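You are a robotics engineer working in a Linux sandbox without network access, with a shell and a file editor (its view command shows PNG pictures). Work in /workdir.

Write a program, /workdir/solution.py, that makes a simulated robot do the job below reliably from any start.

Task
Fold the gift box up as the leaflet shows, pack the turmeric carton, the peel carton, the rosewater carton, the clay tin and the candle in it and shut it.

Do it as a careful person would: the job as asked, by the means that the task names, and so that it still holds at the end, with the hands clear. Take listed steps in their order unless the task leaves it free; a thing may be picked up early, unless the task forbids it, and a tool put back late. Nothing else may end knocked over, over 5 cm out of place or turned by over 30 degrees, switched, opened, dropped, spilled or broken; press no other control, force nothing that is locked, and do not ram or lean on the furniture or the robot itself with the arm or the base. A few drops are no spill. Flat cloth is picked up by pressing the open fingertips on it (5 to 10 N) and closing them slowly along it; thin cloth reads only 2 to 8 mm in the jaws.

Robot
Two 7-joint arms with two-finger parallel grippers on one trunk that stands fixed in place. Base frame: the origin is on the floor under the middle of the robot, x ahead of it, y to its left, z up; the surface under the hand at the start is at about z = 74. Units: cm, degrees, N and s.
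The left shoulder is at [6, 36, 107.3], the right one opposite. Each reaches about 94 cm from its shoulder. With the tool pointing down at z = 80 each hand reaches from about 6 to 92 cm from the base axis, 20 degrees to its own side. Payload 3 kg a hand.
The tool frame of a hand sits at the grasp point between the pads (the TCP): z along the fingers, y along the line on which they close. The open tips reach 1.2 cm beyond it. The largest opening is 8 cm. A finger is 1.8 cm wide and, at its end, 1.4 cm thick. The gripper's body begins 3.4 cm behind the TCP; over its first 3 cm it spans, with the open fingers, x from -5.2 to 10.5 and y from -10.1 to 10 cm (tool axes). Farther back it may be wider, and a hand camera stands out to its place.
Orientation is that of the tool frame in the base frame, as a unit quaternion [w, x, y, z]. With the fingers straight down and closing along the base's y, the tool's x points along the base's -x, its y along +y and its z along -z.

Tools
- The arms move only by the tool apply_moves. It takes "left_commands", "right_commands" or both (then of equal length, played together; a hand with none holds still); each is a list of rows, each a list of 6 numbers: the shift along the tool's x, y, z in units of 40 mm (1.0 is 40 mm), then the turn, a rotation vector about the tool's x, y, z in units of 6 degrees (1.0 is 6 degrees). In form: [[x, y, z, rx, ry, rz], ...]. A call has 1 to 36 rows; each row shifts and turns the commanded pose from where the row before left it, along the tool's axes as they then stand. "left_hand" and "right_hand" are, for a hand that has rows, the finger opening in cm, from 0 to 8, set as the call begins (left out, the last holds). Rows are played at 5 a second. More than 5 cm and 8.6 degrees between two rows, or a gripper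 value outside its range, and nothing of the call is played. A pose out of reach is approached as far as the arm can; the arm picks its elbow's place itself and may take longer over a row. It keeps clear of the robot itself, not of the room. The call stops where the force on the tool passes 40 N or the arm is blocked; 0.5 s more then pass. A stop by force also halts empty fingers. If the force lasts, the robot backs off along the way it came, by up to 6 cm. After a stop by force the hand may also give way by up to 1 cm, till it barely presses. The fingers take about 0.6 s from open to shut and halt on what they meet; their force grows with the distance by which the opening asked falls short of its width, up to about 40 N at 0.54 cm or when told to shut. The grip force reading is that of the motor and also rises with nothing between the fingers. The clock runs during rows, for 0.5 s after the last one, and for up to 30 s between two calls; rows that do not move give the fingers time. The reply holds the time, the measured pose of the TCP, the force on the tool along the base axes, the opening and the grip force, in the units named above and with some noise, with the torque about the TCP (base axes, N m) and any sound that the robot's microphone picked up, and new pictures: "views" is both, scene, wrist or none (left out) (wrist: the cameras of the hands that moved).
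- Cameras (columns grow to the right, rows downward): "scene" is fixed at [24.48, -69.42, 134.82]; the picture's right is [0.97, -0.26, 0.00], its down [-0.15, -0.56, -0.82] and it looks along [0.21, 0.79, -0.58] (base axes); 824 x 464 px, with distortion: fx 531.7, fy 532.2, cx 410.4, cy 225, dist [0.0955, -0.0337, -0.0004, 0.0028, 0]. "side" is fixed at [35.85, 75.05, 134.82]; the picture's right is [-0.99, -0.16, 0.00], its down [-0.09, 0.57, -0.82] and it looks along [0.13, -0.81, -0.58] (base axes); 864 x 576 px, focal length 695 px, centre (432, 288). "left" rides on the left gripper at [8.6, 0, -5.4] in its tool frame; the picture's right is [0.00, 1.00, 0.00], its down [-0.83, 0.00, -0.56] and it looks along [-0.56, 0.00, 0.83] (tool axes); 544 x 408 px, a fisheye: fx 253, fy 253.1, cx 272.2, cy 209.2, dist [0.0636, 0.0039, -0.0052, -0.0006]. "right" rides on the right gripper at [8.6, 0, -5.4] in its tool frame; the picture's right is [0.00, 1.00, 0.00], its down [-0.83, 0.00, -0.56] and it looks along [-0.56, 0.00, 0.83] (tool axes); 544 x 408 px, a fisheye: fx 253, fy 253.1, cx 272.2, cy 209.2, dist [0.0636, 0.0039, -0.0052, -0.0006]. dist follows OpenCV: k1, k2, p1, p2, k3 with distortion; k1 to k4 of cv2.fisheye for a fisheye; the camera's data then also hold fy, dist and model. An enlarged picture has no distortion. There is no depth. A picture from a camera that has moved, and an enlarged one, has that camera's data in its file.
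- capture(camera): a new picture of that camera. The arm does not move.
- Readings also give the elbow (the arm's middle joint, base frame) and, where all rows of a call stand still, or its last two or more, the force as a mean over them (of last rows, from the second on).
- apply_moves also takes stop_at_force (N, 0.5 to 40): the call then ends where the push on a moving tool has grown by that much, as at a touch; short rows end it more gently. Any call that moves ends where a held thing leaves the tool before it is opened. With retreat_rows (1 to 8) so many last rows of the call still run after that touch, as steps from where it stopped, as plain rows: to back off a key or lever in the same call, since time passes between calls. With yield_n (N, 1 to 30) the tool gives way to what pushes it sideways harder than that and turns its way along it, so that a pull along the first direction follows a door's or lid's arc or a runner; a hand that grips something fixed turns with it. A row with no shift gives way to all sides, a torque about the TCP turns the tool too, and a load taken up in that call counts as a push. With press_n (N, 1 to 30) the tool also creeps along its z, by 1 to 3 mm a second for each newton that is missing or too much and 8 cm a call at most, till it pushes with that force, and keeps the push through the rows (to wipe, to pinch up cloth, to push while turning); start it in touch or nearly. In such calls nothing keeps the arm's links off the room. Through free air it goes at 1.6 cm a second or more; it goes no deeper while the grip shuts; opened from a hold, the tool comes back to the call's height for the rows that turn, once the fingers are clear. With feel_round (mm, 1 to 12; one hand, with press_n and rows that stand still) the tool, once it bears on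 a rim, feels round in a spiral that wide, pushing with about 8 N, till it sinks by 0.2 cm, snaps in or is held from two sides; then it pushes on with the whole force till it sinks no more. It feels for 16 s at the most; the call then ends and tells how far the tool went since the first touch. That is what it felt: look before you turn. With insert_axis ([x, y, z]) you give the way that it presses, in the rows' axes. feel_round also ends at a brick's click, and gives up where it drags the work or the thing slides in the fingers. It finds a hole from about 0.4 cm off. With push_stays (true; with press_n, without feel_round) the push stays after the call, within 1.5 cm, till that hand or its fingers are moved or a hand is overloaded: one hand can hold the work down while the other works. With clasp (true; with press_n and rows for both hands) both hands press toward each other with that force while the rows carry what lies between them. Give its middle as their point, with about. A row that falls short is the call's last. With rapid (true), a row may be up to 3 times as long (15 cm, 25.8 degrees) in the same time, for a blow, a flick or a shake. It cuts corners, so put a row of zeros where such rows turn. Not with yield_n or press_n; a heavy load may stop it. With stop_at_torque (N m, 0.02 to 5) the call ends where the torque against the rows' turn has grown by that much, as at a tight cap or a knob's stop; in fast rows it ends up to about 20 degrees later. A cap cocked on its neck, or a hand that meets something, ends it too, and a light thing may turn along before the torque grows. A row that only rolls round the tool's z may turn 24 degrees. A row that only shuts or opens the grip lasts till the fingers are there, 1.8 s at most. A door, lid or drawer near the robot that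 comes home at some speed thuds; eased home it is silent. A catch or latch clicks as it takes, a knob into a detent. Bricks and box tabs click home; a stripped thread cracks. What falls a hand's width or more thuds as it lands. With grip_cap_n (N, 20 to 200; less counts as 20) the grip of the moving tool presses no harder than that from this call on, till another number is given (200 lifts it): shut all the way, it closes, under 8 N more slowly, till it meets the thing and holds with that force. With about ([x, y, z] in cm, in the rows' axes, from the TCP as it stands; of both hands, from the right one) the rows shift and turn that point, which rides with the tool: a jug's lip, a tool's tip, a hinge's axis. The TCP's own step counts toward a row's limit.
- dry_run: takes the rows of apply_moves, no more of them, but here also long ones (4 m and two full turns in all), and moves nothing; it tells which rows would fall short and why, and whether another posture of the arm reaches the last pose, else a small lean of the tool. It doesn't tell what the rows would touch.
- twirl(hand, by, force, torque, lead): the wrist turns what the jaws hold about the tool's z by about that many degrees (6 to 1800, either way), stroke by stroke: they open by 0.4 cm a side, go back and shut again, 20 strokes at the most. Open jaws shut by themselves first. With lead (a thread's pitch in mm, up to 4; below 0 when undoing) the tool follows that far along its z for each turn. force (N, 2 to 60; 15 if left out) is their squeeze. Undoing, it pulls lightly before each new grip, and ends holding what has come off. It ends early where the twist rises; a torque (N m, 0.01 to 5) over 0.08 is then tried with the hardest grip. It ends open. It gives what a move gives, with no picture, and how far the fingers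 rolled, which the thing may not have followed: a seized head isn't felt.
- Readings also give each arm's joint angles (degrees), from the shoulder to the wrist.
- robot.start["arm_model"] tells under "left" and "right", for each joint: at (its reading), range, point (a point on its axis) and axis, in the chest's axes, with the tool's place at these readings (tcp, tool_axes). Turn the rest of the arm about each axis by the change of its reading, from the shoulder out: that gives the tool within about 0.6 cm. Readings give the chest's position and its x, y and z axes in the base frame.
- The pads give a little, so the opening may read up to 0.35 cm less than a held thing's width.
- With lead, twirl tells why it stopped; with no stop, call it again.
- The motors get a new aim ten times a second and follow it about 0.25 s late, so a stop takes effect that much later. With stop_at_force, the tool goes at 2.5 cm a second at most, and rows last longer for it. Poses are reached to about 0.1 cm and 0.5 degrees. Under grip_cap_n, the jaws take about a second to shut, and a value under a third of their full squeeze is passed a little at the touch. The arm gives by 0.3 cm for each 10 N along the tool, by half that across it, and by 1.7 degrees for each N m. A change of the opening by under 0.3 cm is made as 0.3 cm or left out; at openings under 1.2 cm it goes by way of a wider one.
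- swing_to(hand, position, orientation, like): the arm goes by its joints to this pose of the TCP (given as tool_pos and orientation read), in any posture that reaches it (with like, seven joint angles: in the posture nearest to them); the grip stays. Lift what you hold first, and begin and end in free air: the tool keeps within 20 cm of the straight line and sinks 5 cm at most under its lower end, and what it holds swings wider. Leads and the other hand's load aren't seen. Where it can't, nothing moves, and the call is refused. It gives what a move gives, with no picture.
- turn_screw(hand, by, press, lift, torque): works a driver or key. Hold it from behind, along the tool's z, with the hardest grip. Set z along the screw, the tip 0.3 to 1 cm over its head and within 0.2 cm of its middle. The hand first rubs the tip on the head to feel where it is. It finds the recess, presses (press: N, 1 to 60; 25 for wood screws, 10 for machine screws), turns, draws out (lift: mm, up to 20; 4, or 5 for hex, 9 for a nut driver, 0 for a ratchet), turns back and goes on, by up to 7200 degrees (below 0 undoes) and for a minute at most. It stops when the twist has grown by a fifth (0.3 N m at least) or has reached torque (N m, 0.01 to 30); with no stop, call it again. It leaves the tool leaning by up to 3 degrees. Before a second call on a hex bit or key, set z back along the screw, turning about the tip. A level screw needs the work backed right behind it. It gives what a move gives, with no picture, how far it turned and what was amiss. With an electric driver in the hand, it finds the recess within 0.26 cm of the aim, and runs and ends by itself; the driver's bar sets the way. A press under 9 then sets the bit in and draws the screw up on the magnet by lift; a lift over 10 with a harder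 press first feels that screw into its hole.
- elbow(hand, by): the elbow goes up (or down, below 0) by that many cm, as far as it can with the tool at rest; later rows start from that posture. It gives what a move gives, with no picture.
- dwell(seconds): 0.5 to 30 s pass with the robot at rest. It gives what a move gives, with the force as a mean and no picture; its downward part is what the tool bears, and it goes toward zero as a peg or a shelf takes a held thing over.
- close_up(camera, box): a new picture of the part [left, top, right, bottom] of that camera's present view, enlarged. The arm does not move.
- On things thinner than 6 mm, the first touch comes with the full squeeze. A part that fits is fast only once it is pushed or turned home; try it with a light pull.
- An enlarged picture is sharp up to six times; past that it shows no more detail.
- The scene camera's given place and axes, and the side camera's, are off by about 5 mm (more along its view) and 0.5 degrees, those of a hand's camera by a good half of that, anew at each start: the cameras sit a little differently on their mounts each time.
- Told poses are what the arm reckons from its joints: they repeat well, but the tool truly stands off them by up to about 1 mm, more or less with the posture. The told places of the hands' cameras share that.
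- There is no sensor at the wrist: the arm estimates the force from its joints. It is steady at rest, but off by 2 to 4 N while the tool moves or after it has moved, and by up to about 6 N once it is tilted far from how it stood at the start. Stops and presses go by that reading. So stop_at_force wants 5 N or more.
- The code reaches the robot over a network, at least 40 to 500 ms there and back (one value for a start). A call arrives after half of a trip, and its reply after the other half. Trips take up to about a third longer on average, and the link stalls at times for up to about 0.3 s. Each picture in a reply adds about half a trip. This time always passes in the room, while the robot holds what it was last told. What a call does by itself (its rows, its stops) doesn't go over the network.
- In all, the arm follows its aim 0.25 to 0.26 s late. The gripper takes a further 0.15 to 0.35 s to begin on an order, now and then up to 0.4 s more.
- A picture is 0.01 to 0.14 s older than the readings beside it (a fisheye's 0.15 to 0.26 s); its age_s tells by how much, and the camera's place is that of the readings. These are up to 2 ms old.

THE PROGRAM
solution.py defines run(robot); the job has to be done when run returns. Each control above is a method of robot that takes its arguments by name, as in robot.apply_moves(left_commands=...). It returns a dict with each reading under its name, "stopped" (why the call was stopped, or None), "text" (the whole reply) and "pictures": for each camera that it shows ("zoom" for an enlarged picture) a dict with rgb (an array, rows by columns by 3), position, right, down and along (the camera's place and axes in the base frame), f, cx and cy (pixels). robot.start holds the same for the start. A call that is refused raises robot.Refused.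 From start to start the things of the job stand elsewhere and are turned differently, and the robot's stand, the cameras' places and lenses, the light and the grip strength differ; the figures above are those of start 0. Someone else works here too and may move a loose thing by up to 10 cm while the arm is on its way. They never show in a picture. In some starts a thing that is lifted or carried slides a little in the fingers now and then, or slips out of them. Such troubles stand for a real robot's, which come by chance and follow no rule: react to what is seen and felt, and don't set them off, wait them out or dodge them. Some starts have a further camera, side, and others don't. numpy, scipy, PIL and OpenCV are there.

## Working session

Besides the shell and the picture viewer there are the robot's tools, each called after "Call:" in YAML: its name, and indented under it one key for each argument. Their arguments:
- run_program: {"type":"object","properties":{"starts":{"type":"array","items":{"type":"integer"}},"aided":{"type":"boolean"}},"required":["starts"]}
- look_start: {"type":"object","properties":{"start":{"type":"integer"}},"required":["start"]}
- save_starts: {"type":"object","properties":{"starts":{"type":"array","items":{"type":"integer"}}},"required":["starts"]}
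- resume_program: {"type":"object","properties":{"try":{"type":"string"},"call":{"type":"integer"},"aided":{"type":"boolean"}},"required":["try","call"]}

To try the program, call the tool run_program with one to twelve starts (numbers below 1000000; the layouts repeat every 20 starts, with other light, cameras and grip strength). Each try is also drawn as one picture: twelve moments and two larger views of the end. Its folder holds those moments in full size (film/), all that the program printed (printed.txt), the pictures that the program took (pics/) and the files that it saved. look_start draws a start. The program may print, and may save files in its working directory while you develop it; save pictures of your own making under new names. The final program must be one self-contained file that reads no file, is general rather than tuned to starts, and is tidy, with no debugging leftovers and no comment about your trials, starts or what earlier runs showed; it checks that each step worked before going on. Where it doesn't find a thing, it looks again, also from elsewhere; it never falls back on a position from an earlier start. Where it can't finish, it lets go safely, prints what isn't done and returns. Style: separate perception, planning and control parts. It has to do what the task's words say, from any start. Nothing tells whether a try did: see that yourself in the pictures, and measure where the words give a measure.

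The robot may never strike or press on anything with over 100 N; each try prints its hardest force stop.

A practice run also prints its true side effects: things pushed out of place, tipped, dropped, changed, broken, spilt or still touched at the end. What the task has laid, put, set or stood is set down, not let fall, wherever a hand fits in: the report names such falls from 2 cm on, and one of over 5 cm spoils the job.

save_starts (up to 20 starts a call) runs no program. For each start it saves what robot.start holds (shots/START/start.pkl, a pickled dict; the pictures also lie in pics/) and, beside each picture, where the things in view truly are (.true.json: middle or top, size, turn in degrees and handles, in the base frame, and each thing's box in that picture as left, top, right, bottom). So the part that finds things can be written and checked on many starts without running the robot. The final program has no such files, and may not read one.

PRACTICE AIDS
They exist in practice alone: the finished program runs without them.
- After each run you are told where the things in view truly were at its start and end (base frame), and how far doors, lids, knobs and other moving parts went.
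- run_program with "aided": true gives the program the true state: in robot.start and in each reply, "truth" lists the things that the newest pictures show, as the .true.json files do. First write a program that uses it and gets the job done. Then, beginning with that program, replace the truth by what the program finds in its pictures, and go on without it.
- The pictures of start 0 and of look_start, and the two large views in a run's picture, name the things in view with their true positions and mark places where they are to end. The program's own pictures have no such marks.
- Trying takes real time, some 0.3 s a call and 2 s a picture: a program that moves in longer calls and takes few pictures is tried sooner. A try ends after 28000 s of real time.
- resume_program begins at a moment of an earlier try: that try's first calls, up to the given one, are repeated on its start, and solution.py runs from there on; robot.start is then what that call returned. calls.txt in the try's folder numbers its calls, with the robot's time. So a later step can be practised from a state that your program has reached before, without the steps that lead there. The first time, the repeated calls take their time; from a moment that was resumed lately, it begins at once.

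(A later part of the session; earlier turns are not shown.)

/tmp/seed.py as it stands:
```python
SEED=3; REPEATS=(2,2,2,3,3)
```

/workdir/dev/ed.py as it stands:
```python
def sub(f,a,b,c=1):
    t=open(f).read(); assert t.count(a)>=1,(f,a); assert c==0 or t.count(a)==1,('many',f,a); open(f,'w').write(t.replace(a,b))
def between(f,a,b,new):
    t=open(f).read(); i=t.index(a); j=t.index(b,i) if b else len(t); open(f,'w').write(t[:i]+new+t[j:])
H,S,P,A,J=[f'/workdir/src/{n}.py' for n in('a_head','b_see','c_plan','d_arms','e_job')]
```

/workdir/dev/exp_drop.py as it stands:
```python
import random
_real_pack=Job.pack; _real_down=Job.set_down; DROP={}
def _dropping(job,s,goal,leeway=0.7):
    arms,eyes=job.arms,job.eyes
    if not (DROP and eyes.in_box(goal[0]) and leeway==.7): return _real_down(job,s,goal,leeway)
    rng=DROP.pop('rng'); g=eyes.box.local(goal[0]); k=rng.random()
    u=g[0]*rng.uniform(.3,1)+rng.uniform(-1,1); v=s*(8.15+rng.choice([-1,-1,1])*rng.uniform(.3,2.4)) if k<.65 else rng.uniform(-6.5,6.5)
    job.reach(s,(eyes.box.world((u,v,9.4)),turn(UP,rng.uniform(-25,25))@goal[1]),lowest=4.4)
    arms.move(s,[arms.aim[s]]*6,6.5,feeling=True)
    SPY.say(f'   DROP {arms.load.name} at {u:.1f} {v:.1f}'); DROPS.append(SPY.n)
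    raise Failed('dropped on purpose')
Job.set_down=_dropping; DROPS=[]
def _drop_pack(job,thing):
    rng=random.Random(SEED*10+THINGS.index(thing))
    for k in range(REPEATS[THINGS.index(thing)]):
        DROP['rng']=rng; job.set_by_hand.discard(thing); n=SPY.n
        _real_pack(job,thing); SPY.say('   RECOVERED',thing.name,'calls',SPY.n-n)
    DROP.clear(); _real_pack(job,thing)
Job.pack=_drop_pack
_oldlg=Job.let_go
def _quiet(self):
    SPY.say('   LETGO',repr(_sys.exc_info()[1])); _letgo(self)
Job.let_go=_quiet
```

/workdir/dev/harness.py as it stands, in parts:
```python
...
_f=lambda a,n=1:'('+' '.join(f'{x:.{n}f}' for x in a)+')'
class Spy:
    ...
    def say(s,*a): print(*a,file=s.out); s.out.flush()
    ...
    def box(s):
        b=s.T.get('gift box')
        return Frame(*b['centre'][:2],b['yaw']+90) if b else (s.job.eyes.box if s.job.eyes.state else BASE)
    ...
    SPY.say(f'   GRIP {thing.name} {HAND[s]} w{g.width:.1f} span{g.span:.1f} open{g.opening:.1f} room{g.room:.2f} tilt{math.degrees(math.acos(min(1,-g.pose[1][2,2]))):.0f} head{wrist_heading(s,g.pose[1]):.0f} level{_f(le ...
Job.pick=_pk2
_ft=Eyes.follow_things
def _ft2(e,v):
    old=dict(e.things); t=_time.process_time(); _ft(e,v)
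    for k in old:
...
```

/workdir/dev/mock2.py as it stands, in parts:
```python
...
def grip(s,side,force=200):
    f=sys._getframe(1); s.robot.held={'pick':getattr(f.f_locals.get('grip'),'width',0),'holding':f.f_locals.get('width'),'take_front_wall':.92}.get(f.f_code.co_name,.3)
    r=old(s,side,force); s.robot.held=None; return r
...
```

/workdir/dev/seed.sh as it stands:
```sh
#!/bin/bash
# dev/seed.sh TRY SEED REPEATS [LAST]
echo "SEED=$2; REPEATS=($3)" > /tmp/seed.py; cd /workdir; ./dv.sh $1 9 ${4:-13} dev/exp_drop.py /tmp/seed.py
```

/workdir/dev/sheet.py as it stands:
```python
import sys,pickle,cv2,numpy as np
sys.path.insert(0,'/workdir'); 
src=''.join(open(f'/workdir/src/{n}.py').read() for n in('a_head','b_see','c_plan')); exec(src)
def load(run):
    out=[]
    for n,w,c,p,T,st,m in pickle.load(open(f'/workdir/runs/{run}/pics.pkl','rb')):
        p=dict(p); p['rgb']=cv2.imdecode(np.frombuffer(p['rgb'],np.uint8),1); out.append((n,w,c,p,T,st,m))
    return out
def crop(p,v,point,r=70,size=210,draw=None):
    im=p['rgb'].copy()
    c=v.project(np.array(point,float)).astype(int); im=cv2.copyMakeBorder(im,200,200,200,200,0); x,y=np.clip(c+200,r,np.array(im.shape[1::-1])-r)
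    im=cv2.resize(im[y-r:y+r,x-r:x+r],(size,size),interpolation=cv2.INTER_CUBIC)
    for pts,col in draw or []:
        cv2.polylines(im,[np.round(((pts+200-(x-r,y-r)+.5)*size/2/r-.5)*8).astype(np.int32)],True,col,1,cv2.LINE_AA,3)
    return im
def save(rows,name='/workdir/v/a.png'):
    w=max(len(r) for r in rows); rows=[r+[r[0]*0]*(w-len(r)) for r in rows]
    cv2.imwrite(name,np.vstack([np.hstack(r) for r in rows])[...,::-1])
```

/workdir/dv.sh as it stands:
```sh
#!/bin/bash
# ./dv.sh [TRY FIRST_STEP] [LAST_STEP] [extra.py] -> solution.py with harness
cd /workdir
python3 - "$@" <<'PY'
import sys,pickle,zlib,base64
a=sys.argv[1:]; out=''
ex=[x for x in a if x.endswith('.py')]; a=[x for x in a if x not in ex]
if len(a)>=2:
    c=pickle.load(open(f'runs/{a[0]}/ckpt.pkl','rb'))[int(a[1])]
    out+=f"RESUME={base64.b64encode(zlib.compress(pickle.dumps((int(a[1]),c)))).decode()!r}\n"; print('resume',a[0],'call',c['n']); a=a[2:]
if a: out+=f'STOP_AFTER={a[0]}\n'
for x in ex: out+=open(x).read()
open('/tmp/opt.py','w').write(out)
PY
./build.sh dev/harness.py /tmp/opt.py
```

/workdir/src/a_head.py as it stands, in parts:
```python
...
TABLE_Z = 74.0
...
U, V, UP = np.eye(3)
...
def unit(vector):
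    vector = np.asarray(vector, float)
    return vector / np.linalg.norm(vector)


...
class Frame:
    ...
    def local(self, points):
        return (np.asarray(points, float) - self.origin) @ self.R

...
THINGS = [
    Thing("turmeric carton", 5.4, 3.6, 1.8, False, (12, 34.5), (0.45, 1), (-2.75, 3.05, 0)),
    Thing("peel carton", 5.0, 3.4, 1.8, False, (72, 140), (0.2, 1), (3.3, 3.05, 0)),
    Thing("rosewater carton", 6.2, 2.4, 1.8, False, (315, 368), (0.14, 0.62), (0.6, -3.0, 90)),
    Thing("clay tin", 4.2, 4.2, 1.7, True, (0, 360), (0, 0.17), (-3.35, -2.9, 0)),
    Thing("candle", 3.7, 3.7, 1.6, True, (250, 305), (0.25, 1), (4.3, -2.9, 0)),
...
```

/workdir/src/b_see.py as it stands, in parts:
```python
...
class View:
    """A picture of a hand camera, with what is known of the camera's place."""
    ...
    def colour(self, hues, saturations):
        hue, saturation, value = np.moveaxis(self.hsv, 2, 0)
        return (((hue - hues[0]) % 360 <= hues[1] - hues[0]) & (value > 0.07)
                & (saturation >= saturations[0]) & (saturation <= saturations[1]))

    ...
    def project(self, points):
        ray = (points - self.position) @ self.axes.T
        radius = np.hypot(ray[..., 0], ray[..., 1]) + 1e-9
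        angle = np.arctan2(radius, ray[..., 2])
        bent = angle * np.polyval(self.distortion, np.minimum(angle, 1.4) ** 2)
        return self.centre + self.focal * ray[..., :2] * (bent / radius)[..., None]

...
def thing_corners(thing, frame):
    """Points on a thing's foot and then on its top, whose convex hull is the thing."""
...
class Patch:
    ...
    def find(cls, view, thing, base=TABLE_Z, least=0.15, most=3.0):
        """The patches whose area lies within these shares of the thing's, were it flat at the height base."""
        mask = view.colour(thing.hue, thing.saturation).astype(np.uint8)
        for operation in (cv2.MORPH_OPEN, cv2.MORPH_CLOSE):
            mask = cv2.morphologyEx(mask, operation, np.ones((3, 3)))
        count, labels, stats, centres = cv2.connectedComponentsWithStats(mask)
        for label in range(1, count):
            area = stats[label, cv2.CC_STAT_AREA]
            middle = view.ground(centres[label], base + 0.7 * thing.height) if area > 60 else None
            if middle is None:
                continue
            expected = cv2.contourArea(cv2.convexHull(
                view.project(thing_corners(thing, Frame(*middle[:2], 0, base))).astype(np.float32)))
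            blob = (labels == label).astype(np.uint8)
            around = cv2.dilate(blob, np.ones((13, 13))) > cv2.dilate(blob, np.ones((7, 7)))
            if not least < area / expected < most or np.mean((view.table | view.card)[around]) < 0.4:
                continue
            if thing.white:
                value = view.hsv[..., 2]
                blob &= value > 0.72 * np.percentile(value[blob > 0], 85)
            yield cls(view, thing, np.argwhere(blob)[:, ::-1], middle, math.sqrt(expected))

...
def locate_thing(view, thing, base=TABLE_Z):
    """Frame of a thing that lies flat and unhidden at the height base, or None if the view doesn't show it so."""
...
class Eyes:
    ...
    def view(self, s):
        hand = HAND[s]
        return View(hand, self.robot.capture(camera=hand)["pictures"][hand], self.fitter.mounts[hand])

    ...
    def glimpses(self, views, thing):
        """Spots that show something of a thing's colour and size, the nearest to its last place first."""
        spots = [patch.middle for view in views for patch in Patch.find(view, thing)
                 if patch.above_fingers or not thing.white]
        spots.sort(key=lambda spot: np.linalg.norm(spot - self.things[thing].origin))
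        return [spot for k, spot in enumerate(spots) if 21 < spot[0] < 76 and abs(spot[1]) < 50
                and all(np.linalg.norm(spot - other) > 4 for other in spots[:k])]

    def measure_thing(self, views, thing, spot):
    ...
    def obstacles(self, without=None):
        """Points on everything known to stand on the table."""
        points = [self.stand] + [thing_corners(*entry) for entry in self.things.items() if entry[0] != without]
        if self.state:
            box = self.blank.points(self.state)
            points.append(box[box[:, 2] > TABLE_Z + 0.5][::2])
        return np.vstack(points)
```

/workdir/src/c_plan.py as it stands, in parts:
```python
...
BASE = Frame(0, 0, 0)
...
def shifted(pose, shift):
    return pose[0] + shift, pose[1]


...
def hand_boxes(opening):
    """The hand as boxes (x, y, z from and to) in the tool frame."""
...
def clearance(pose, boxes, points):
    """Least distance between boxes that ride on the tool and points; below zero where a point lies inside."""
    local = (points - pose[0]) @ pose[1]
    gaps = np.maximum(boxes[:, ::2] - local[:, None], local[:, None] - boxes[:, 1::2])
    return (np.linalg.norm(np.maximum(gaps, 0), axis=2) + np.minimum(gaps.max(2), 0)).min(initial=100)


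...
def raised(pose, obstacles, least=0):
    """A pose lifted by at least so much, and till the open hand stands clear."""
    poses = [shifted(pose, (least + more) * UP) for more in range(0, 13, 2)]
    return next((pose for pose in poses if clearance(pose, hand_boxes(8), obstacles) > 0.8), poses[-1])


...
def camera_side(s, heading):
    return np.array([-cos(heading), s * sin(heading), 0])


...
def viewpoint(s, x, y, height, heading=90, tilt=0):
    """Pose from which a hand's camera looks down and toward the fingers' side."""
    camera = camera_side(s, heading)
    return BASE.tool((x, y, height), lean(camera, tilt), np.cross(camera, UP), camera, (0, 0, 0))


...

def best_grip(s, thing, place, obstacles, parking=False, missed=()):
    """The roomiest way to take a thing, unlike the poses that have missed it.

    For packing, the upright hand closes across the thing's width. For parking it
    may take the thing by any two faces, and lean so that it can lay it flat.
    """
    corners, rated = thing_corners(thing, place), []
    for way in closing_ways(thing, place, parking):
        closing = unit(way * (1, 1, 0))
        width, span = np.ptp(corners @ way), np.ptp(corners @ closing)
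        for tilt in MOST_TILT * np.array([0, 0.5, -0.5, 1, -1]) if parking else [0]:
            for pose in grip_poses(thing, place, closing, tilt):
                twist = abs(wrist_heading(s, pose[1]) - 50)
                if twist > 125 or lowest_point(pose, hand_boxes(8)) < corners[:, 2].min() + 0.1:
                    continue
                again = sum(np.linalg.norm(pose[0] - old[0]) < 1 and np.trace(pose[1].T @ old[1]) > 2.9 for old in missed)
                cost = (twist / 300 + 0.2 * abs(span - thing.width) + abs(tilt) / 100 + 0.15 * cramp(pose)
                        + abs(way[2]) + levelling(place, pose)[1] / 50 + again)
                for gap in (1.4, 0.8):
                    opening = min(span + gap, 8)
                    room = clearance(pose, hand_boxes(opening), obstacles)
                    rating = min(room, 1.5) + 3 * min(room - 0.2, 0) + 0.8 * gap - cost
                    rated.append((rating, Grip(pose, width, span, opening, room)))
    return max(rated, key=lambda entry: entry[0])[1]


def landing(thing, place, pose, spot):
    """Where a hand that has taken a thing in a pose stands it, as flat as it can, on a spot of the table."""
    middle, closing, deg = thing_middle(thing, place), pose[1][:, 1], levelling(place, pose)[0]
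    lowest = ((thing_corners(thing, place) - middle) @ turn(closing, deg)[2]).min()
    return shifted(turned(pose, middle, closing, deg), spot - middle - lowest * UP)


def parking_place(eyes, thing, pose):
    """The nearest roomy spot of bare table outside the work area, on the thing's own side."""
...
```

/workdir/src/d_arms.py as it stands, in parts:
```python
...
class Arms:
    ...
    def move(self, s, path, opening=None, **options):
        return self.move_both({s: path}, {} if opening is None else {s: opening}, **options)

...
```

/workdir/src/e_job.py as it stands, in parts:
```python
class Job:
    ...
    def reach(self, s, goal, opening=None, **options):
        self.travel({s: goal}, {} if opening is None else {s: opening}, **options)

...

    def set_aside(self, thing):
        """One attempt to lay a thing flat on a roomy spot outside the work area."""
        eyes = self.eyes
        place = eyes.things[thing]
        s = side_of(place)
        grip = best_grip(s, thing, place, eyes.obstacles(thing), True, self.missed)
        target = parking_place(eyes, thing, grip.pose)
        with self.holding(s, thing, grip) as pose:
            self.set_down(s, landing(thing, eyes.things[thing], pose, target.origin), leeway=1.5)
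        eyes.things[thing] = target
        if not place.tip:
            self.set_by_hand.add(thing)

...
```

```bash
cd /workdir && cat > dev/rec.sh <<'E'
#!/bin/bash
grep -E "^   (DROP|GRIP|MEASURE|CONFIRM .* False|LETGO|RECOV|NUDGE|FAILED|FLIP)|stopped in row.*(40|passed|blocked|body)|out of reach" /workdir/runs/$1/log.txt | grep -v "dropped on purpose" | sed 's/ carton//; s/clay tin/clay/; s/^   //; s/-0\.00/0/g; s/\([ (-]\)0\./\1./g; s/Failed//' | cut -c1-150 | uniq -c | sed 's/^ *1 //'
E
chmod +x dev/rec.sh; dev/rec.sh 071_start37 | head -120
```

```text
GRIP turmeric left w3.6 span3.6 open5.0 room3.60 tilt0 head136 level(0 0)
DROP turmeric at -2.3 10.2
MEASURE turmeric True 4 [ .47  .55 -1.74] (-4.5 12.6 .9) tip0 err(-.04 -.03 .00) true t180
GRIP turmeric left w5.4 span5.4 open6.8 room1.48 tilt0 head102 level(0 0)
GRIP turmeric left w3.6 span3.6 open5.0 room1.30 tilt0 head12 level(0 0)
RECOVERED turmeric calls 49
GRIP turmeric left w3.6 span3.6 open4.4 room-.01 tilt0 head17 level(0 0)
GRIP turmeric left w3.6 span3.6 open5.0 room2.76 tilt0 head17 level(0 0)
DROP turmeric at -2.3 6.9
MEASURE turmeric True 4 [ .49  .54 -1.55] (-1.1 3.1 1.2) tip0 err(-.03 0 .00) true t0
GRIP turmeric left w3.6 span3.6 open5.0 room0.06 tilt14 head-4 level(0 0)
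GRIP turmeric left w3.6 span3.6 open5.0 room2.95 tilt0 head-3 level(0 0)
RECOVERED turmeric calls 59
GRIP peel left w3.4 span3.4 open4.8 room10.25 tilt28 head82 level(0 0)
GRIP peel left w3.4 span3.4 open4.8 room7.70 tilt0 head82 level(0 0)
DROP peel at 1.0 8.5
CONFIRM turmeric False 4 [1.75] (-2.6 3.0 1.2) tip0 err(-.06 -.03 .00) true t0
MEASURE turmeric False 4 [  .91   1.75 -16.28] (-2.6 3.0 1.2) tip0 err(-.06 -.03 .00) true t0
MEASURE peel True 4 [ .52  .57 -1.57] (-.5 12.6 .9) tip0 err(-.14 4.37 -7.60) true t0
GRIP peel left w5.0 span5.0 open6.4 room1.46 tilt0 head117 level(0 0)
GRIP peel left w3.4 span3.4 open4.8 room3.08 tilt0 head26 level(0 0)
RECOVERED peel calls 60
GRIP peel left w3.4 span3.4 open4.2 room0.09 tilt0 head18 level(0 0)
GRIP peel left w3.4 span3.4 open4.8 room3.14 tilt0 head18 level(0 0)
DROP peel at 1.9 8.5
MEASURE peel True 4 [ .48  .57 -1.76] (3.9 10.1 1.6) tip91 err(-.09 -.03 -.14) true t90
GRIP peel left w5.0 span5.1 open6.5 room0.89 tilt14 head102 level(42 49)
MEASURE peel True 4 [ .57  .58 -1.99] (-4.8 20.1 .9) tip0 err(-.06 -.02 .00) true t180
GRIP peel left w3.4 span3.4 open4.8 room1.78 tilt0 head11 level(0 0)
RECOVERED peel calls 72
GRIP rosewater left w2.4 span2.4 open3.8 room5.76 tilt0 head29 level(0 0)
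DROP rosewater at -.1 6.8
MEASURE rosewater True 4 [ .61  .76 -3.6 ] (.2 6.1 4.6) tip34 err(-.07 .07 -.11) true t34
GRIP rosewater left w2.4 span2.9 open4.3 room0.16 tilt14 head96 level(-34 5)
MEASURE rosewater True 4 [ .42  .49 -1.51] (2.0 19.6 .9) tip0 err(-.03 -.03 .00) true t0
GRIP rosewater left w2.4 span2.4 open3.8 room6.18 tilt0 head96 level(0 0)
RECOVERED rosewater calls 61
GRIP rosewater right w2.4 span2.4 open3.8 room0.33 tilt0 head72 level(0 0)
DROP rosewater at 1.1 -9.9
MEASURE rosewater True 4 [ .49  .61 -2.24] (2.7 -16.6 .9) tip0 err(-.04 -.08 .00) true t180
GRIP rosewater right w2.4 span2.4 open3.8 room3.30 tilt0 head79 level(0 0)
RECOVERED rosewater calls 35
GRIP clay right w4.2 span4.2 open5.6 room5.50 tilt0 head55 level(0 0)
DROP clay at -1.9 -6.8
MEASURE clay True 4 [ .44  .62 -1.13] (-4.3 -3.6 1.1) tip0 err(-.07 .01 .05) true t180
GRIP clay left w4.2 span4.2 open5.6 room-.10 tilt14 head-10 level(0 0)
LETGO ("a move was cut short (stopped in row 6 (left hand): the force on the tool changed by as much as was asked; the commanded pose now lies on the 
MEASURE clay True 4 [ .36  .6  -1.19] (-4.3 -3.5 1.1) tip0 err(-.09 .00 .05) true t180
GRIP clay left w4.2 span4.2 open5.6 room-.13 tilt14 head170 level(0 0)
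CONFIRM clay False 1 [ .36  .6  -1.19] (-4.3 -3.5 1.1) tip0 err(-.09 .00 .05) true t180
LETGO ('the clay has been moved')
MEASURE clay True 4 [ .44  .63 -.91] (-4.3 -3.5 1.1) tip0 err(-.07 .01 .05) true t180
GRIP clay left w4.2 span4.2 open5.6 room-.10 tilt14 head170 level(0 0)
CONFIRM clay False 1 [ .44  .63 -.91] (-4.3 -3.5 1.1) tip0 err(-.07 .01 .05) true t180
LETGO ('the clay has been moved')
MEASURE clay True 4 [ .35  .57 -.97] (-4.3 -3.5 1.1) tip0 err(-.09 .00 .05) true t180
GRIP clay left w4.2 span4.2 open5.6 room-.13 tilt14 head170 level(0 0)
CONFIRM clay False 1 [ .35  .57 -.97] (-4.3 -3.5 1.1) tip0 err(-.09 .00 .05) true t180
LETGO ('the clay has been moved')
MEASURE clay True 4 [ .51  .65 -1.05] (-4.3 -3.5 1.1) tip0 err(-.09 .01 .05) true t180
GRIP clay left w4.2 span4.2 open5.6 room-.13 tilt14 head170 level(0 0)
CONFIRM clay False 1 [ .51  .65 -1.05] (-4.3 -3.5 1.1) tip0 err(-.09 .01 .05) true t180
LETGO ('the clay has been moved')
MEASURE clay True 4 [ .38  .57 -.81] (-4.3 -3.5 1.1) tip0 err(-.10 .01 .05) true t180
GRIP clay left w4.2 span4.2 open5.6 room-.09 tilt14 head171 level(0 0)
CONFIRM clay False 1 [ .38  .57 -.81] (-4.3 -3.5 1.1) tip0 err(-.10 .01 .05) true t180
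LETGO ('the clay has been moved')
MEASURE clay True 4 [ .33  .54 -.99] (-4.3 -3.5 1.1) tip0 err(-.09 0 .05) true t180
GRIP clay left w4.2 span4.2 open5.6 room-.12 tilt14 head170 level(0 0)
CONFIRM clay False 1 [ .33  .54 -.99] (-4.3 -3.5 1.1) tip0 err(-.09 0 .05) true t180
LETGO ('the clay has been moved')
MEASURE clay True 4 [ .47  .63 -1.05] (-4.3 -3.5 1.1) tip0 err(-.10 .01 .05) true t180
GRIP clay left w4.2 span4.2 open5.6 room-.12 tilt14 head170 level(0 0)
CONFIRM clay False 1 [ .47  .63 -1.05] (-4.3 -3.5 1.1) tip0 err(-.10 .01 .05) true t180
LETGO ('the clay has been moved')
MEASURE clay True 4 [ .38  .58 -.72] (-4.3 -3.5 1.1) tip0 err(-.09 .00 .05) true t180
GRIP clay left w4.2 span4.2 open5.6 room-.10 tilt14 head170 level(0 0)
CONFIRM clay False 1 [ .38  .58 -.72] (-4.3 -3.5 1.1) tip0 err(-.09 .00 .05) true t180
LETGO ('the clay has been moved')
MEASURE clay True 4 [ .44  .62 -1.01] (-4.3 -3.5 1.1) tip0 err(-.10 .01 .05) true t180
GRIP clay left w4.2 span4.2 open5.6 room-.13 tilt14 head170 level(0 0)
CONFIRM clay False 1 [ .44  .62 -1.01] (-4.3 -3.5 1.1) tip0 err(-.10 .01 .05) true t180
LETGO ('the clay has been moved')
MEASURE clay True 4 [ .37  .6  -1.16] (-4.3 -3.5 1.1) tip0 err(-.09 -.01 .05) true t180
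GRIP clay left w4.2 span4.2 open5.6 room-.10 tilt14 head170 level(0 0)
CONFIRM clay False 1 [ .37  .6  -1.16] (-4.3 -3.5 1.1) tip0 err(-.09 -.01 .05) true t180
LETGO ('the clay has been moved')
MEASURE clay True 4 [ .36  .58 -1.02] (-4.3 -3.5 1.1) tip0 err(-.09 .01 .05) true t180
GRIP clay left w4.2 span4.2 open5.6 room-.12 tilt14 head170 level(0 0)
CONFIRM clay False 1 [ .36  .58 -1.02] (-4.3 -3.5 1.1) tip0 err(-.09 .01 .05) true t180
LETGO ('the clay has been moved')
MEASURE clay True 4 [ .39  .58 -1.03] (-4.3 -3.5 1.1) tip0 err(-.08 .01 .05) true t180
GRIP clay left w4.2 span4.2 open5.6 room-.10 tilt14 head170 level(0 0)
CONFIRM clay False 1 [ .39  .58 -1.03] (-4.3 -3.5 1.1) tip0 err(-.08 .01 .05) true t180
LETGO ('the clay has been moved')
MEASURE clay True 4 [ .36  .56 -.77] (-4.3 -3.5 1.1) tip0 err(-.09 .01 .05) true t180
GRIP clay left w4.2 span4.2 open5.6 room-.11 tilt14 head170 level(0 0)
CONFIRM clay False 1 [ .36  .56 -.77] (-4.3 -3.5 1.1) tip0 err(-.09 .01 .05) true t180
LETGO ('the clay has been moved')
MEASURE clay True 4 [ .4   .6  -.84] (-4.3 -3.5 1.1) tip0 err(-.10 .01 .05) true t180
GRIP clay left w4.2 span4.2 open5.6 room-.13 tilt14 head170 level(0 0)
CONFIRM clay False 1 [ .4   .6  -.84] (-4.3 -3.5 1.1) tip0 err(-.10 .01 .05) true t180
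LETGO ('the clay has been moved')
MEASURE clay True 4 [ .34  .54 -.71] (-4.3 -3.5 1.1) tip0 err(-.10 .02 .05) true t180
LETGO ('packing the clay: the clay tin has been moved')
```

```bash
cd /workdir && grep -n -B3 "CONFIRM clay tin False" runs/071_start37/log.txt | head -5 | cut -c1-200; grep -n -B8 "CONFIRM turmeric carton False" runs/071_start37/log.txt | grep -o "^[0-9]*-\[[0-9]*"; grep -B4 "LETGO.*force on" runs/071_start37/log.txt | cut -c1-200; python3 - <<'E'
exec(open('/workdir/dev/sheet.py').read())
L=load('071_start37'); 
a=[x for x in L if 'pick' in x[1]][-1]
b=[x for x in L if 'inspect' in x[1]]
ims=[]
for x,th in((a,THINGS[3]),(b[9],THINGS[0])):
    v=View(x[2],x[3],x[6][x[2]]); ims.append([x[3]['rgb'],np.dstack([v.colour(th.hue,th.saturation),v.card,v.table]).astype(np.uint8)*200])
save(ims)
E
```

```text
397-[662 1450s] swivel:1205<pick L t(-4.27 -3.64 21.86) e(0.02 0.06 0.06) F(1 -1 2) o7.99 |
398-[663 1452s] swivel:1207<pick L t(-4.30 -3.74 21.87) e(-0.01 -0.04 0.07) F(1 0 1) o7.99 |
399-[664 1455s] pick:1395<_pk2 L t(-4.32 -3.51 6.98) e(0.04 0.02 0.02) F(0 -2 2) o7.99 |
400:   CONFIRM clay tin False 1 [ 0.36  0.6  -1.19] (-4.3 -3.5 1.1) tip0 err(-0.09 0.00 0.05) true t180
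--
143-[416
144-[417
145-[418
146-[420
147-[421
148-[423
149-[425
150-[427
[646 1420s] pick:1395<_pk2 L t(-4.28 -3.64 6.96) e(0.03 -0.02 0.01) F(1 0 2) o7.99 |
   CONFIRM clay tin True 1 [0.9] (-4.3 -3.6 1.1) tip0 err(-0.08 0.00 0.05) true t180
[648 1422s] pick:1403<_pk2 L t(-4.31 -3.61 6.97) e(0.02 0.00 0.01) F(0 -0 2) o5.61 |
[649 1424s] pick:1404<_pk2 L t(-4.34 -3.64 4.91) e(-0.01 -0.03 3.95) F(-0 -0 3) o5.58 | stopped in row 6 (left hand): the force on the tool changed by as much as was asked; the commanded pose now lies
   LETGO Failed("a move was cut short (stopped in row 6 (left hand): the force on the tool changed by as much as was asked; the commanded pose now lies on the row's line, as far along as the tool got)
```

View /workdir/v/a.png

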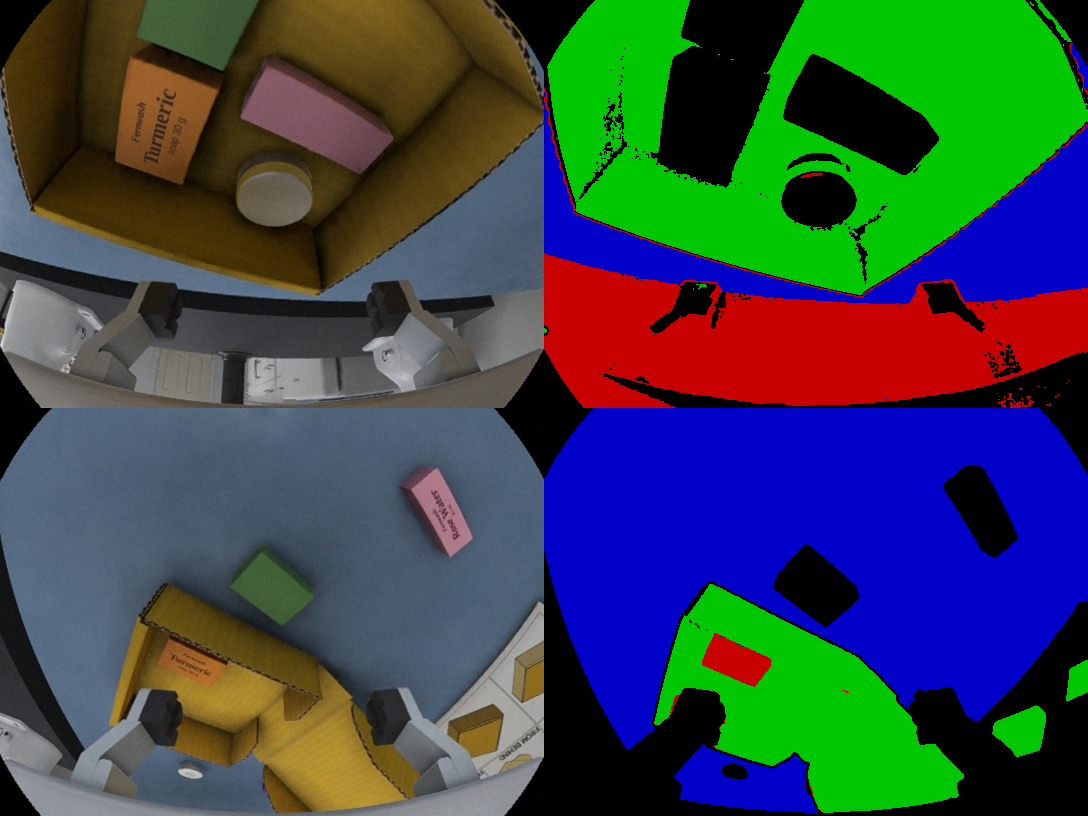

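```bash
cd /workdir && python3 - <<'E'
exec(open('/workdir/dev/sheet.py').read())
np.set_printoptions(precision=2,suppress=True,linewidth=200)
L=load('071_start37'); 
x=[x for x in L if 'pick' in x[1]][-1]; v=View(x[2],x[3],x[6][x[2]])
print(v.hsv[150:230:5,274].T)
calls={c[0]:c for c in pickle.load(open('runs/071_start37/calls.pkl','rb'))}
x=L[0]; v=View(x[2],x[3],x[6][x[2]]); r=calls[x[0]-1][4]; p=np.array(r[x[2]+'_tool_pos']); q=r[x[2]+'_orientation']; R=Rotation.from_quat([*q[1:],q[0]]).as_matrix()
ims=[]
for X in(0.9,-0.9):
    ys,zs=np.meshgrid(np.arange(3,9,.0125),np.arange(2,-4.5,-.0125)); pts=np.stack([ys*0+X,ys,zs],-1)@R.T+p
    px=v.project(pts).astype(np.float32); im=cv2.remap(x[3]['rgb'],px[...,0],px[...,1],cv2.INTER_CUBIC)
    for y in(4,5.4,6.6): im[:,int((y-3)/.0125)]=(255,0,0)
    for z in(1.2,0,-1,-2,-3): im[int((2-z)/.0125)]=(255,255,0)
    ims.append(im)
save([ims])
E
```

```text
[[39.93 35.1  38.11 41.29 42.5  42.54 39.94 40.59 39.8  39.31 39.89 37.26 42.97 40.22 40.33 40.61]
 [ 0.8   0.37  0.5   0.73  0.59  0.17  0.24  0.28  0.28  0.28  0.26  0.25  0.26  0.25  0.28  0.29]
 [ 0.16  0.17  0.21  0.37  0.36  0.4   0.39  0.4   0.4   0.4   0.41  0.44  0.42  0.44  0.43  0.37]]
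```

View /workdir/v/a.png

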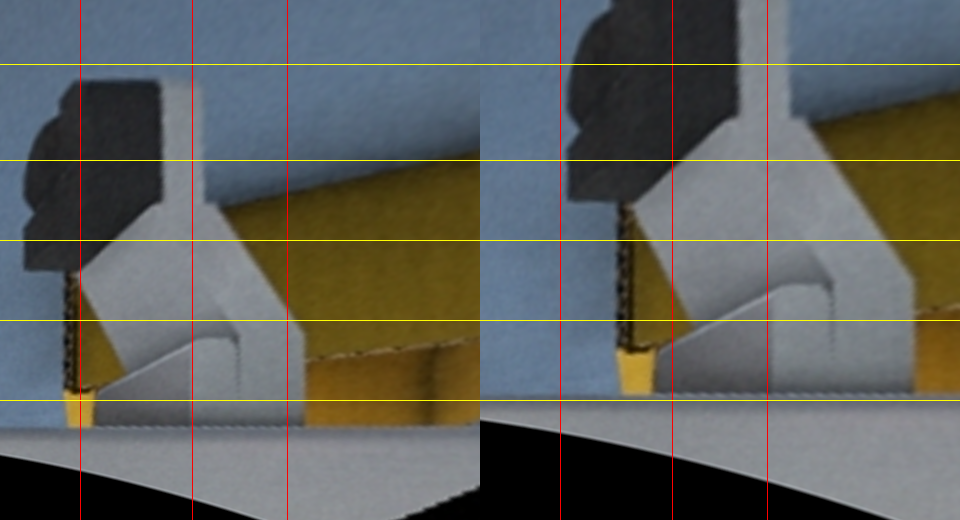

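```bash
cd /workdir && python3 - <<'E'
exec(open('dev/ed.py').read())
sub(S,'''        mask = view.colour(thing.hue, thing.saturation).astype(np.uint8)
''','''        mask = view.colour(thing.hue, thing.saturation).astype(np.uint8)
        if thing.white:
            mask |= view.colour((34, 60), (0, 0.42))  # lit by the yellow card around it
''')
sub(P,'''def best_grip(s,''','''def columns(obstacles, place):
    """The obstacles around a place, filled in downward: what a hand that comes from above has to clear."""
    near = obstacles[np.linalg.norm(obstacles[:, :2] - place.origin[:2], axis=1) < 20]
    below = np.vstack([near - drop * UP for drop in np.arange(0, 5, 1.2)])
    return below[below[:, 2] > TABLE_Z + 0.5]


def best_grip(s,''')
sub(P,'''    corners, rated = thing_corners(thing, place), []
''','''    corners, obstacles, rated = thing_corners(thing, place), columns(obstacles, place), []
''')
sub(P,'''def landing(thing,''','''def freeing_path(s, thing, place, obstacles):
    """Where the shut fingers press on a hemmed-in thing, and the shift that gives a grip most room."""
    half = np.array([thing.length, thing.width]) * (0.42 if thing.round else 0.5)
    body, near = np.array([[-half[0], half[0], -half[1], half[1], 0, thing.height]]), columns(obstacles, place)

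    def rating(shift):
        overlap = min(clearance((place.origin + shift * share, place.R), body, near) for share in (0.5, 1))
        room = best_grip(s, thing, place, obstacles - shift, True).room
        return min(room, 0.5) + 2 * min(overlap, 0) - 0.1 * np.linalg.norm(shift)

    shift = max((length * camera_side(s, a) for length in (1.2, 2.4) for a in range(0, 360, 30)), key=rating)
    corners = thing_corners(thing, place)
    top = corners[corners[:, 2] > corners[:, 2].max() - 0.6].mean(0) + 0.4 * unit(shift)
    poses = [viewpoint(s, *BASE.local(top + 1.2 * UP), heading) for heading in range(-30, 150, 15)]
    return max(poses, key=lambda pose: min(clearance(shifted(pose, shift * share), hand_boxes(0), near)
                                           for share in (0, 1))), shift


def landing(thing,''')
sub(J,'''    def set_aside(self, thing):''','''    def draw_free(self, s, thing):
        """Draw a hemmed-in thing, with the shut fingers on its top, to where they get round it."""
        arms, eyes = self.arms, self.eyes
        pose, shift = freeing_path(s, thing, eyes.things[thing], eyes.obstacles(thing))
        self.set_by_hand.discard(thing)
        self.missed.clear()
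        self.reach(s, raised(pose, eyes.obstacles(), 2), 0)
        arms.move(s, [shifted(pose, 0.4 * UP)], step=0.5, stop_at_force=7)
        arms.move(s, [arms.aim[s]] * 6 + [shifted(arms.aim[s], shift)], step=0.25, rest=2, press_n=5)
        arms.aim[s] = arms.pose(s)
        arms.move(s, [shifted(arms.aim[s], 6 * UP)], step=1.5)

    def set_aside(self, thing):''')
sub(J,'''        target = parking_place(eyes, thing, grip.pose)
''','''        if grip.room < -0.15 or len(self.missed) > 2:
            self.draw_free(s, thing)
            return
        target = parking_place(eyes, thing, grip.pose)
''')
sub('dev/harness.py',"Job.pick=_pk2","""Job.pick=_pk2
_fp=freeing_path
def freeing_path(s,thing,place,obs):
    t=_time.process_time(); r=_fp(s,thing,place,obs); SPY.say(f'   NUDGE {thing.name} {_time.process_time()-t:.1f}s by {_f(r[1]@SPY.box().R)} room {best_grip(s,thing,place,obs,True).room:.2f}->{best_grip(s,thing,place,obs-r[1],True).room:.2f}'); return r""")
E
cat > dev/survey_test.py <<'E'
exec(open('/workdir/dev/sheet.py').read())
import glob,os
tot=0
for d in sorted(glob.glob('/workdir/runs/06[1248]_start*')):
    run=os.path.basename(d); th=THINGS[3]; out=[]
    for x in load(run):
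        if x[0]>330 or 'pick' in x[1] or th.name not in x[4]: continue
        if not('survey' in x[1] or 'look_at_box' in x[1]): continue
        f=locate_thing(View(x[2],x[3],x[6][x[2]]),th)
        if f:
            tot+=1; e=np.linalg.norm(f.origin[:2]-x[4][th.name]['centre'][:2])
            if e>1.2: out.append((x[0],round(e,1)))
    if out: print(run,out)
print(tot)
E
time python3 dev/survey_test.py; python3 dev/pick_test.py | tail -5; ./lg 071_start37 600 625 | grep -n "==\|RECOV\|^\[6[0-9]*.*pick" | head
```

```text
061_start18 [(5, np.float64(2.1)), (327, np.float64(61.6))]
062_start1 [(8, np.float64(1.7))]
064_start10 [(2, np.float64(1.2)), (8, np.float64(1.3))]
064_start14 [(8, np.float64(1.5))]
064_start9 [(2, np.float64(1.6)), (5, np.float64(1.8)), (11, np.float64(1.3))]
068_start16 [(2, np.float64(1.5)), (11, np.float64(1.2))]
589
turmeric carton 30 [0.12 0.34 0.12 0.34 0.5 ] [0.29 1.02 0.3  1.09 0.75]
peel carton 28 [0.12 0.3  0.12 0.32 0.54] [0.26 0.82 0.26 0.84 0.76]
rosewater carton 28 [0.14 0.33 0.14 0.33 0.51] [0.27 1.23 0.27 1.29 0.75]
clay tin 29 [0.12 0.   0.12 0.   0.3 ] [0.23 0.   0.23 0.   0.37]
candle 30 [0.12 0.   0.12 0.   0.33] [0.25 0.   0.25 0.   0.41]
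8:[609 1344s] pick:1395 R t(2.67 -16.53 4.76) e(-.04 .02 .11) F(-1 -1 2) o7.99 |
10:[611 1346s] pick:1403 R t(2.63 -16.57 4.77) e(-.04 .03 .12) F(1 -1 0) o5.88 |
11:[612 1348s] pick:1404 R t(2.66 -16.60 .75) e(-.01 0 .10) F(-1 -1 1) o3.77 |
12:[613 1351s] pick:1405 R t(2.66 -16.60 .74) e(-.01 0 .09) F(-1 -1 1) o2.31 | rosewater(42.5 -14.4 74.9)y-101t180
20:   RECOVERED rosewater carton calls 35
21:== 12 pack the clay tin (after call 620)
23:[621 1366s] pick:1395 R t(6.51 -23.29 4.69) e(-.02 -.03 .04) F(-0 -1 2) o7.99 |
25:[623 1368s] pick:1403 R t(6.34 -23.25 4.67) e(-.08 .03 .02) F(-0 -2 2) o5.58 |
26:[624 1370s] pick:1404 R t(6.37 -23.26 .64) e(-.04 .02 -.01) F(-0 -1 2) o5.58 |
27:[625 1373s] pick:1405 R t(6.37 -23.26 .65) e(-.04 .02 0) F(-0 -1 2) o4.08 |
real	0m30.278s
user	0m29.622s
sys	0m0.899s
```

```bash
cd /workdir && python3 - <<'E'
exec(open('/workdir/dev/sheet.py').read())
x=[x for x in load('061_start18') if x[0]==327][0]; v=View(x[2],x[3],x[6][x[2]]); f=locate_thing(v,THINGS[3]); print(f.origin,v.position,v.project(f.origin),x[4]['clay tin']['centre'])
p=v.project(f.origin).astype(int); print(v.hsv[p[1],p[0]])
save([[crop(x[3],v,f.origin,60,240)]])
E
dev/seed.sh 071_start37 3 2,2,2,4,4; sed -i 's/ 9 \${4:-13}/ ${5:-9} ${4:-13}/' dev/seed.sh; dev/seed.sh 071_start37 3 2,2,2,4,4 13 12
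```

```text
[13.98429065 17.65435218 74.        ] [ 53.27198574 -26.52430355 100.30816349] [441.4471104  260.29564793] [53.8, -29.4, 74.8]
[2.1437923e+02 1.7208374e-01 2.0961928e-01]
resume 071_start37 call 284
resume 071_start37 call 620
```

View /workdir/v/a.png

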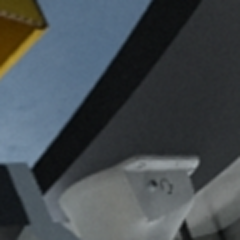

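```bash
cd /workdir && python3 - <<'E'
exec(open('dev/ed.py').read())
sub(S,'''            if middle is None:
                continue
''','''            if middle is None or not (20 < middle[0] < 78 and abs(middle[1]) < 52):
                continue
''')
sub(S,'''        return [spot for k, spot in enumerate(spots) if 21 < spot[0] < 76 and abs(spot[1]) < 50
                and all(np.linalg.norm(spot - other) > 4 for other in spots[:k])]
''','''        return [spot for k, spot in enumerate(spots) if all(np.linalg.norm(spot - other) > 4 for other in spots[:k])]
''')
E
dev/seed.sh 071_start37 3 2,2,2,5,5 13 12
```

```text
resume 071_start37 call 620
```

Call:
resume_program:
  try: "071_start37"
  call: 620
  aided: true

```text
start 37: the program ran to its end; ended at 2097 s after 353 calls; force stops 0; side effects: none; picture: runs/072_start37/film.png
truly, at the start (base frame, cm): gift box middle [43.4, 4.7, 74.1], turned -124.0 degrees; turmeric carton middle [26.0, 17.1, 74.9], turned -137.0 degrees; gift box inside top [43.5, 4.6, 74.3], turned -124.0 degrees; peel carton middle [32.1, 30.0, 74.9], turned 98.0 degrees; rosewater carton middle [58.2, 23.2, 74.9], turned 151.0 degrees; clay tin middle [44.2, -16.4, 74.8], turned 165.0 degrees; candle middle [59.4, -25.9, 74.8], turned 177.0 degrees; gift box right lid wing middle [54.0, -14.1, 74.1], turned to 0.0 degrees (shut 90.0, open 0.0); gift box lid flap middle [66.4, -11.1, 74.1], turned to 0.0 degrees (shut 90.0, open 0.0); gift box lid middle [59.1, -6.1, 74.1], turned to 0.0 degrees (shut 90.0, open 0.0); gift box right back ear middle [45.5, -9.5, 74.1], turned to 0.0 degrees (shut 90.0, open 0.0); gift box back wall middle [51.5, -0.9, 74.1], turned to -0.0 degrees (shut 90.0, open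 0.0); gift box left lid wing middle [64.8, 1.5, 74.1], turned to 0.0 degrees (shut 90.0, open 0.0); dish lid middle [52.5, 53.5, 75.4], turned -90.0 degrees; loofah pad middle [42.5, 50.5, 74.5], turned -90.0 degrees; box leaflet middle [86.9, 0.0, 87.3], turned -90.0 degrees
truly, at the end (base frame, cm): gift box middle [47.8, 30.3, 75.2], turned -109.0 degrees; turmeric carton middle [50.0, 33.0, 75.8], turned -21.0 degrees; gift box inside top [48.0, 30.3, 75.3], turned -109.0 degrees; peel carton middle [53.2, 19.9, 74.9], turned 152.0 degrees; rosewater carton middle [46.9, -23.0, 74.9], turned -115.0 degrees; clay tin middle [42.4, 26.3, 76.9], turned -99.0 degrees; candle middle [59.4, -25.9, 74.8], turned 177.0 degrees; gift box wall top middle [41.3, 33.2, 80.0], turned to 87.1 degrees (shut 90.0, open 0.0); gift box left side middle [50.6, 38.2, 76.5], turned to 89.3 degrees (shut 90.0, open 0.0); gift box left back ear middle [56.6, 33.3, 76.9], turned to 84.8 degrees (shut 90.0, open 0.0); gift box inner wall middle [41.6, 32.8, 77.6], turned to 92.1 degrees (shut 90.0, open 0.0); gift box front wall middle [40.9, 33.1, 77.6], turned to 89.4 degrees (shut 90.0, open 0.0); gift box right back ear middle [52.9, 23.1, 78.2], turned to 86.5 degrees (shut 90.0, open 0.0); gift box right side middle [45.2, 23.0, 78.6], turned to 90.7 degrees (shut 90.0, open 0.0); gift box left front ear middle [42.9, 37.9, 76.9], turned to 89.6 degrees (shut 90.0, open 0.0); gift box back wall middle [56.7, 27.3, 76.6], turned to 34.7 degrees (shut 90.0, open 0.0)
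truly, parts that move: gift box right lid wing turns from 90 (shut) to 0 (open) degrees: 0 at the start, 0 to 94 on the way, 93.9 at the end; gift box lid flap turns from 90 (shut) to 0 (open) degrees: 0 at the start, 0 to 56.5 on the way, 56.4 at the end; gift box lid turns from 90 (shut) to 0 (open) degrees: 0 at the start, -0.5 to 0 on the way, -0.5 at the end; gift box right back ear turns from 90 (shut) to 0 (open) degrees: 0 at the start, 0 to 87.8 on the way, 86.5 at the end; gift box back wall turns from 90 (shut) to 0 (open) degrees: -0 at the start, -0 to 37.9 on the way, 34.7 at the end; gift box left lid wing turns from 90 (shut) to 0 (open) degrees: 0 at the start, 0 to 93.3 on the way, 93.1 at the end; gift box left side turns from 90 (shut) to 0 (open) degrees: 89.4 at the start, 89.3 to 89.4 on the way, 89.3 at the end; gift box left back ear turns from 90 (shut) to 0 (open) degrees: 85.1 at the start, 84.8 to 85.1 on the way, 84.8 at the end
Stopped: packing the clay tin: the turmeric carton has been moved. Not done: pack the clay tin; pack the candle
calls 973 time 2096.8
```

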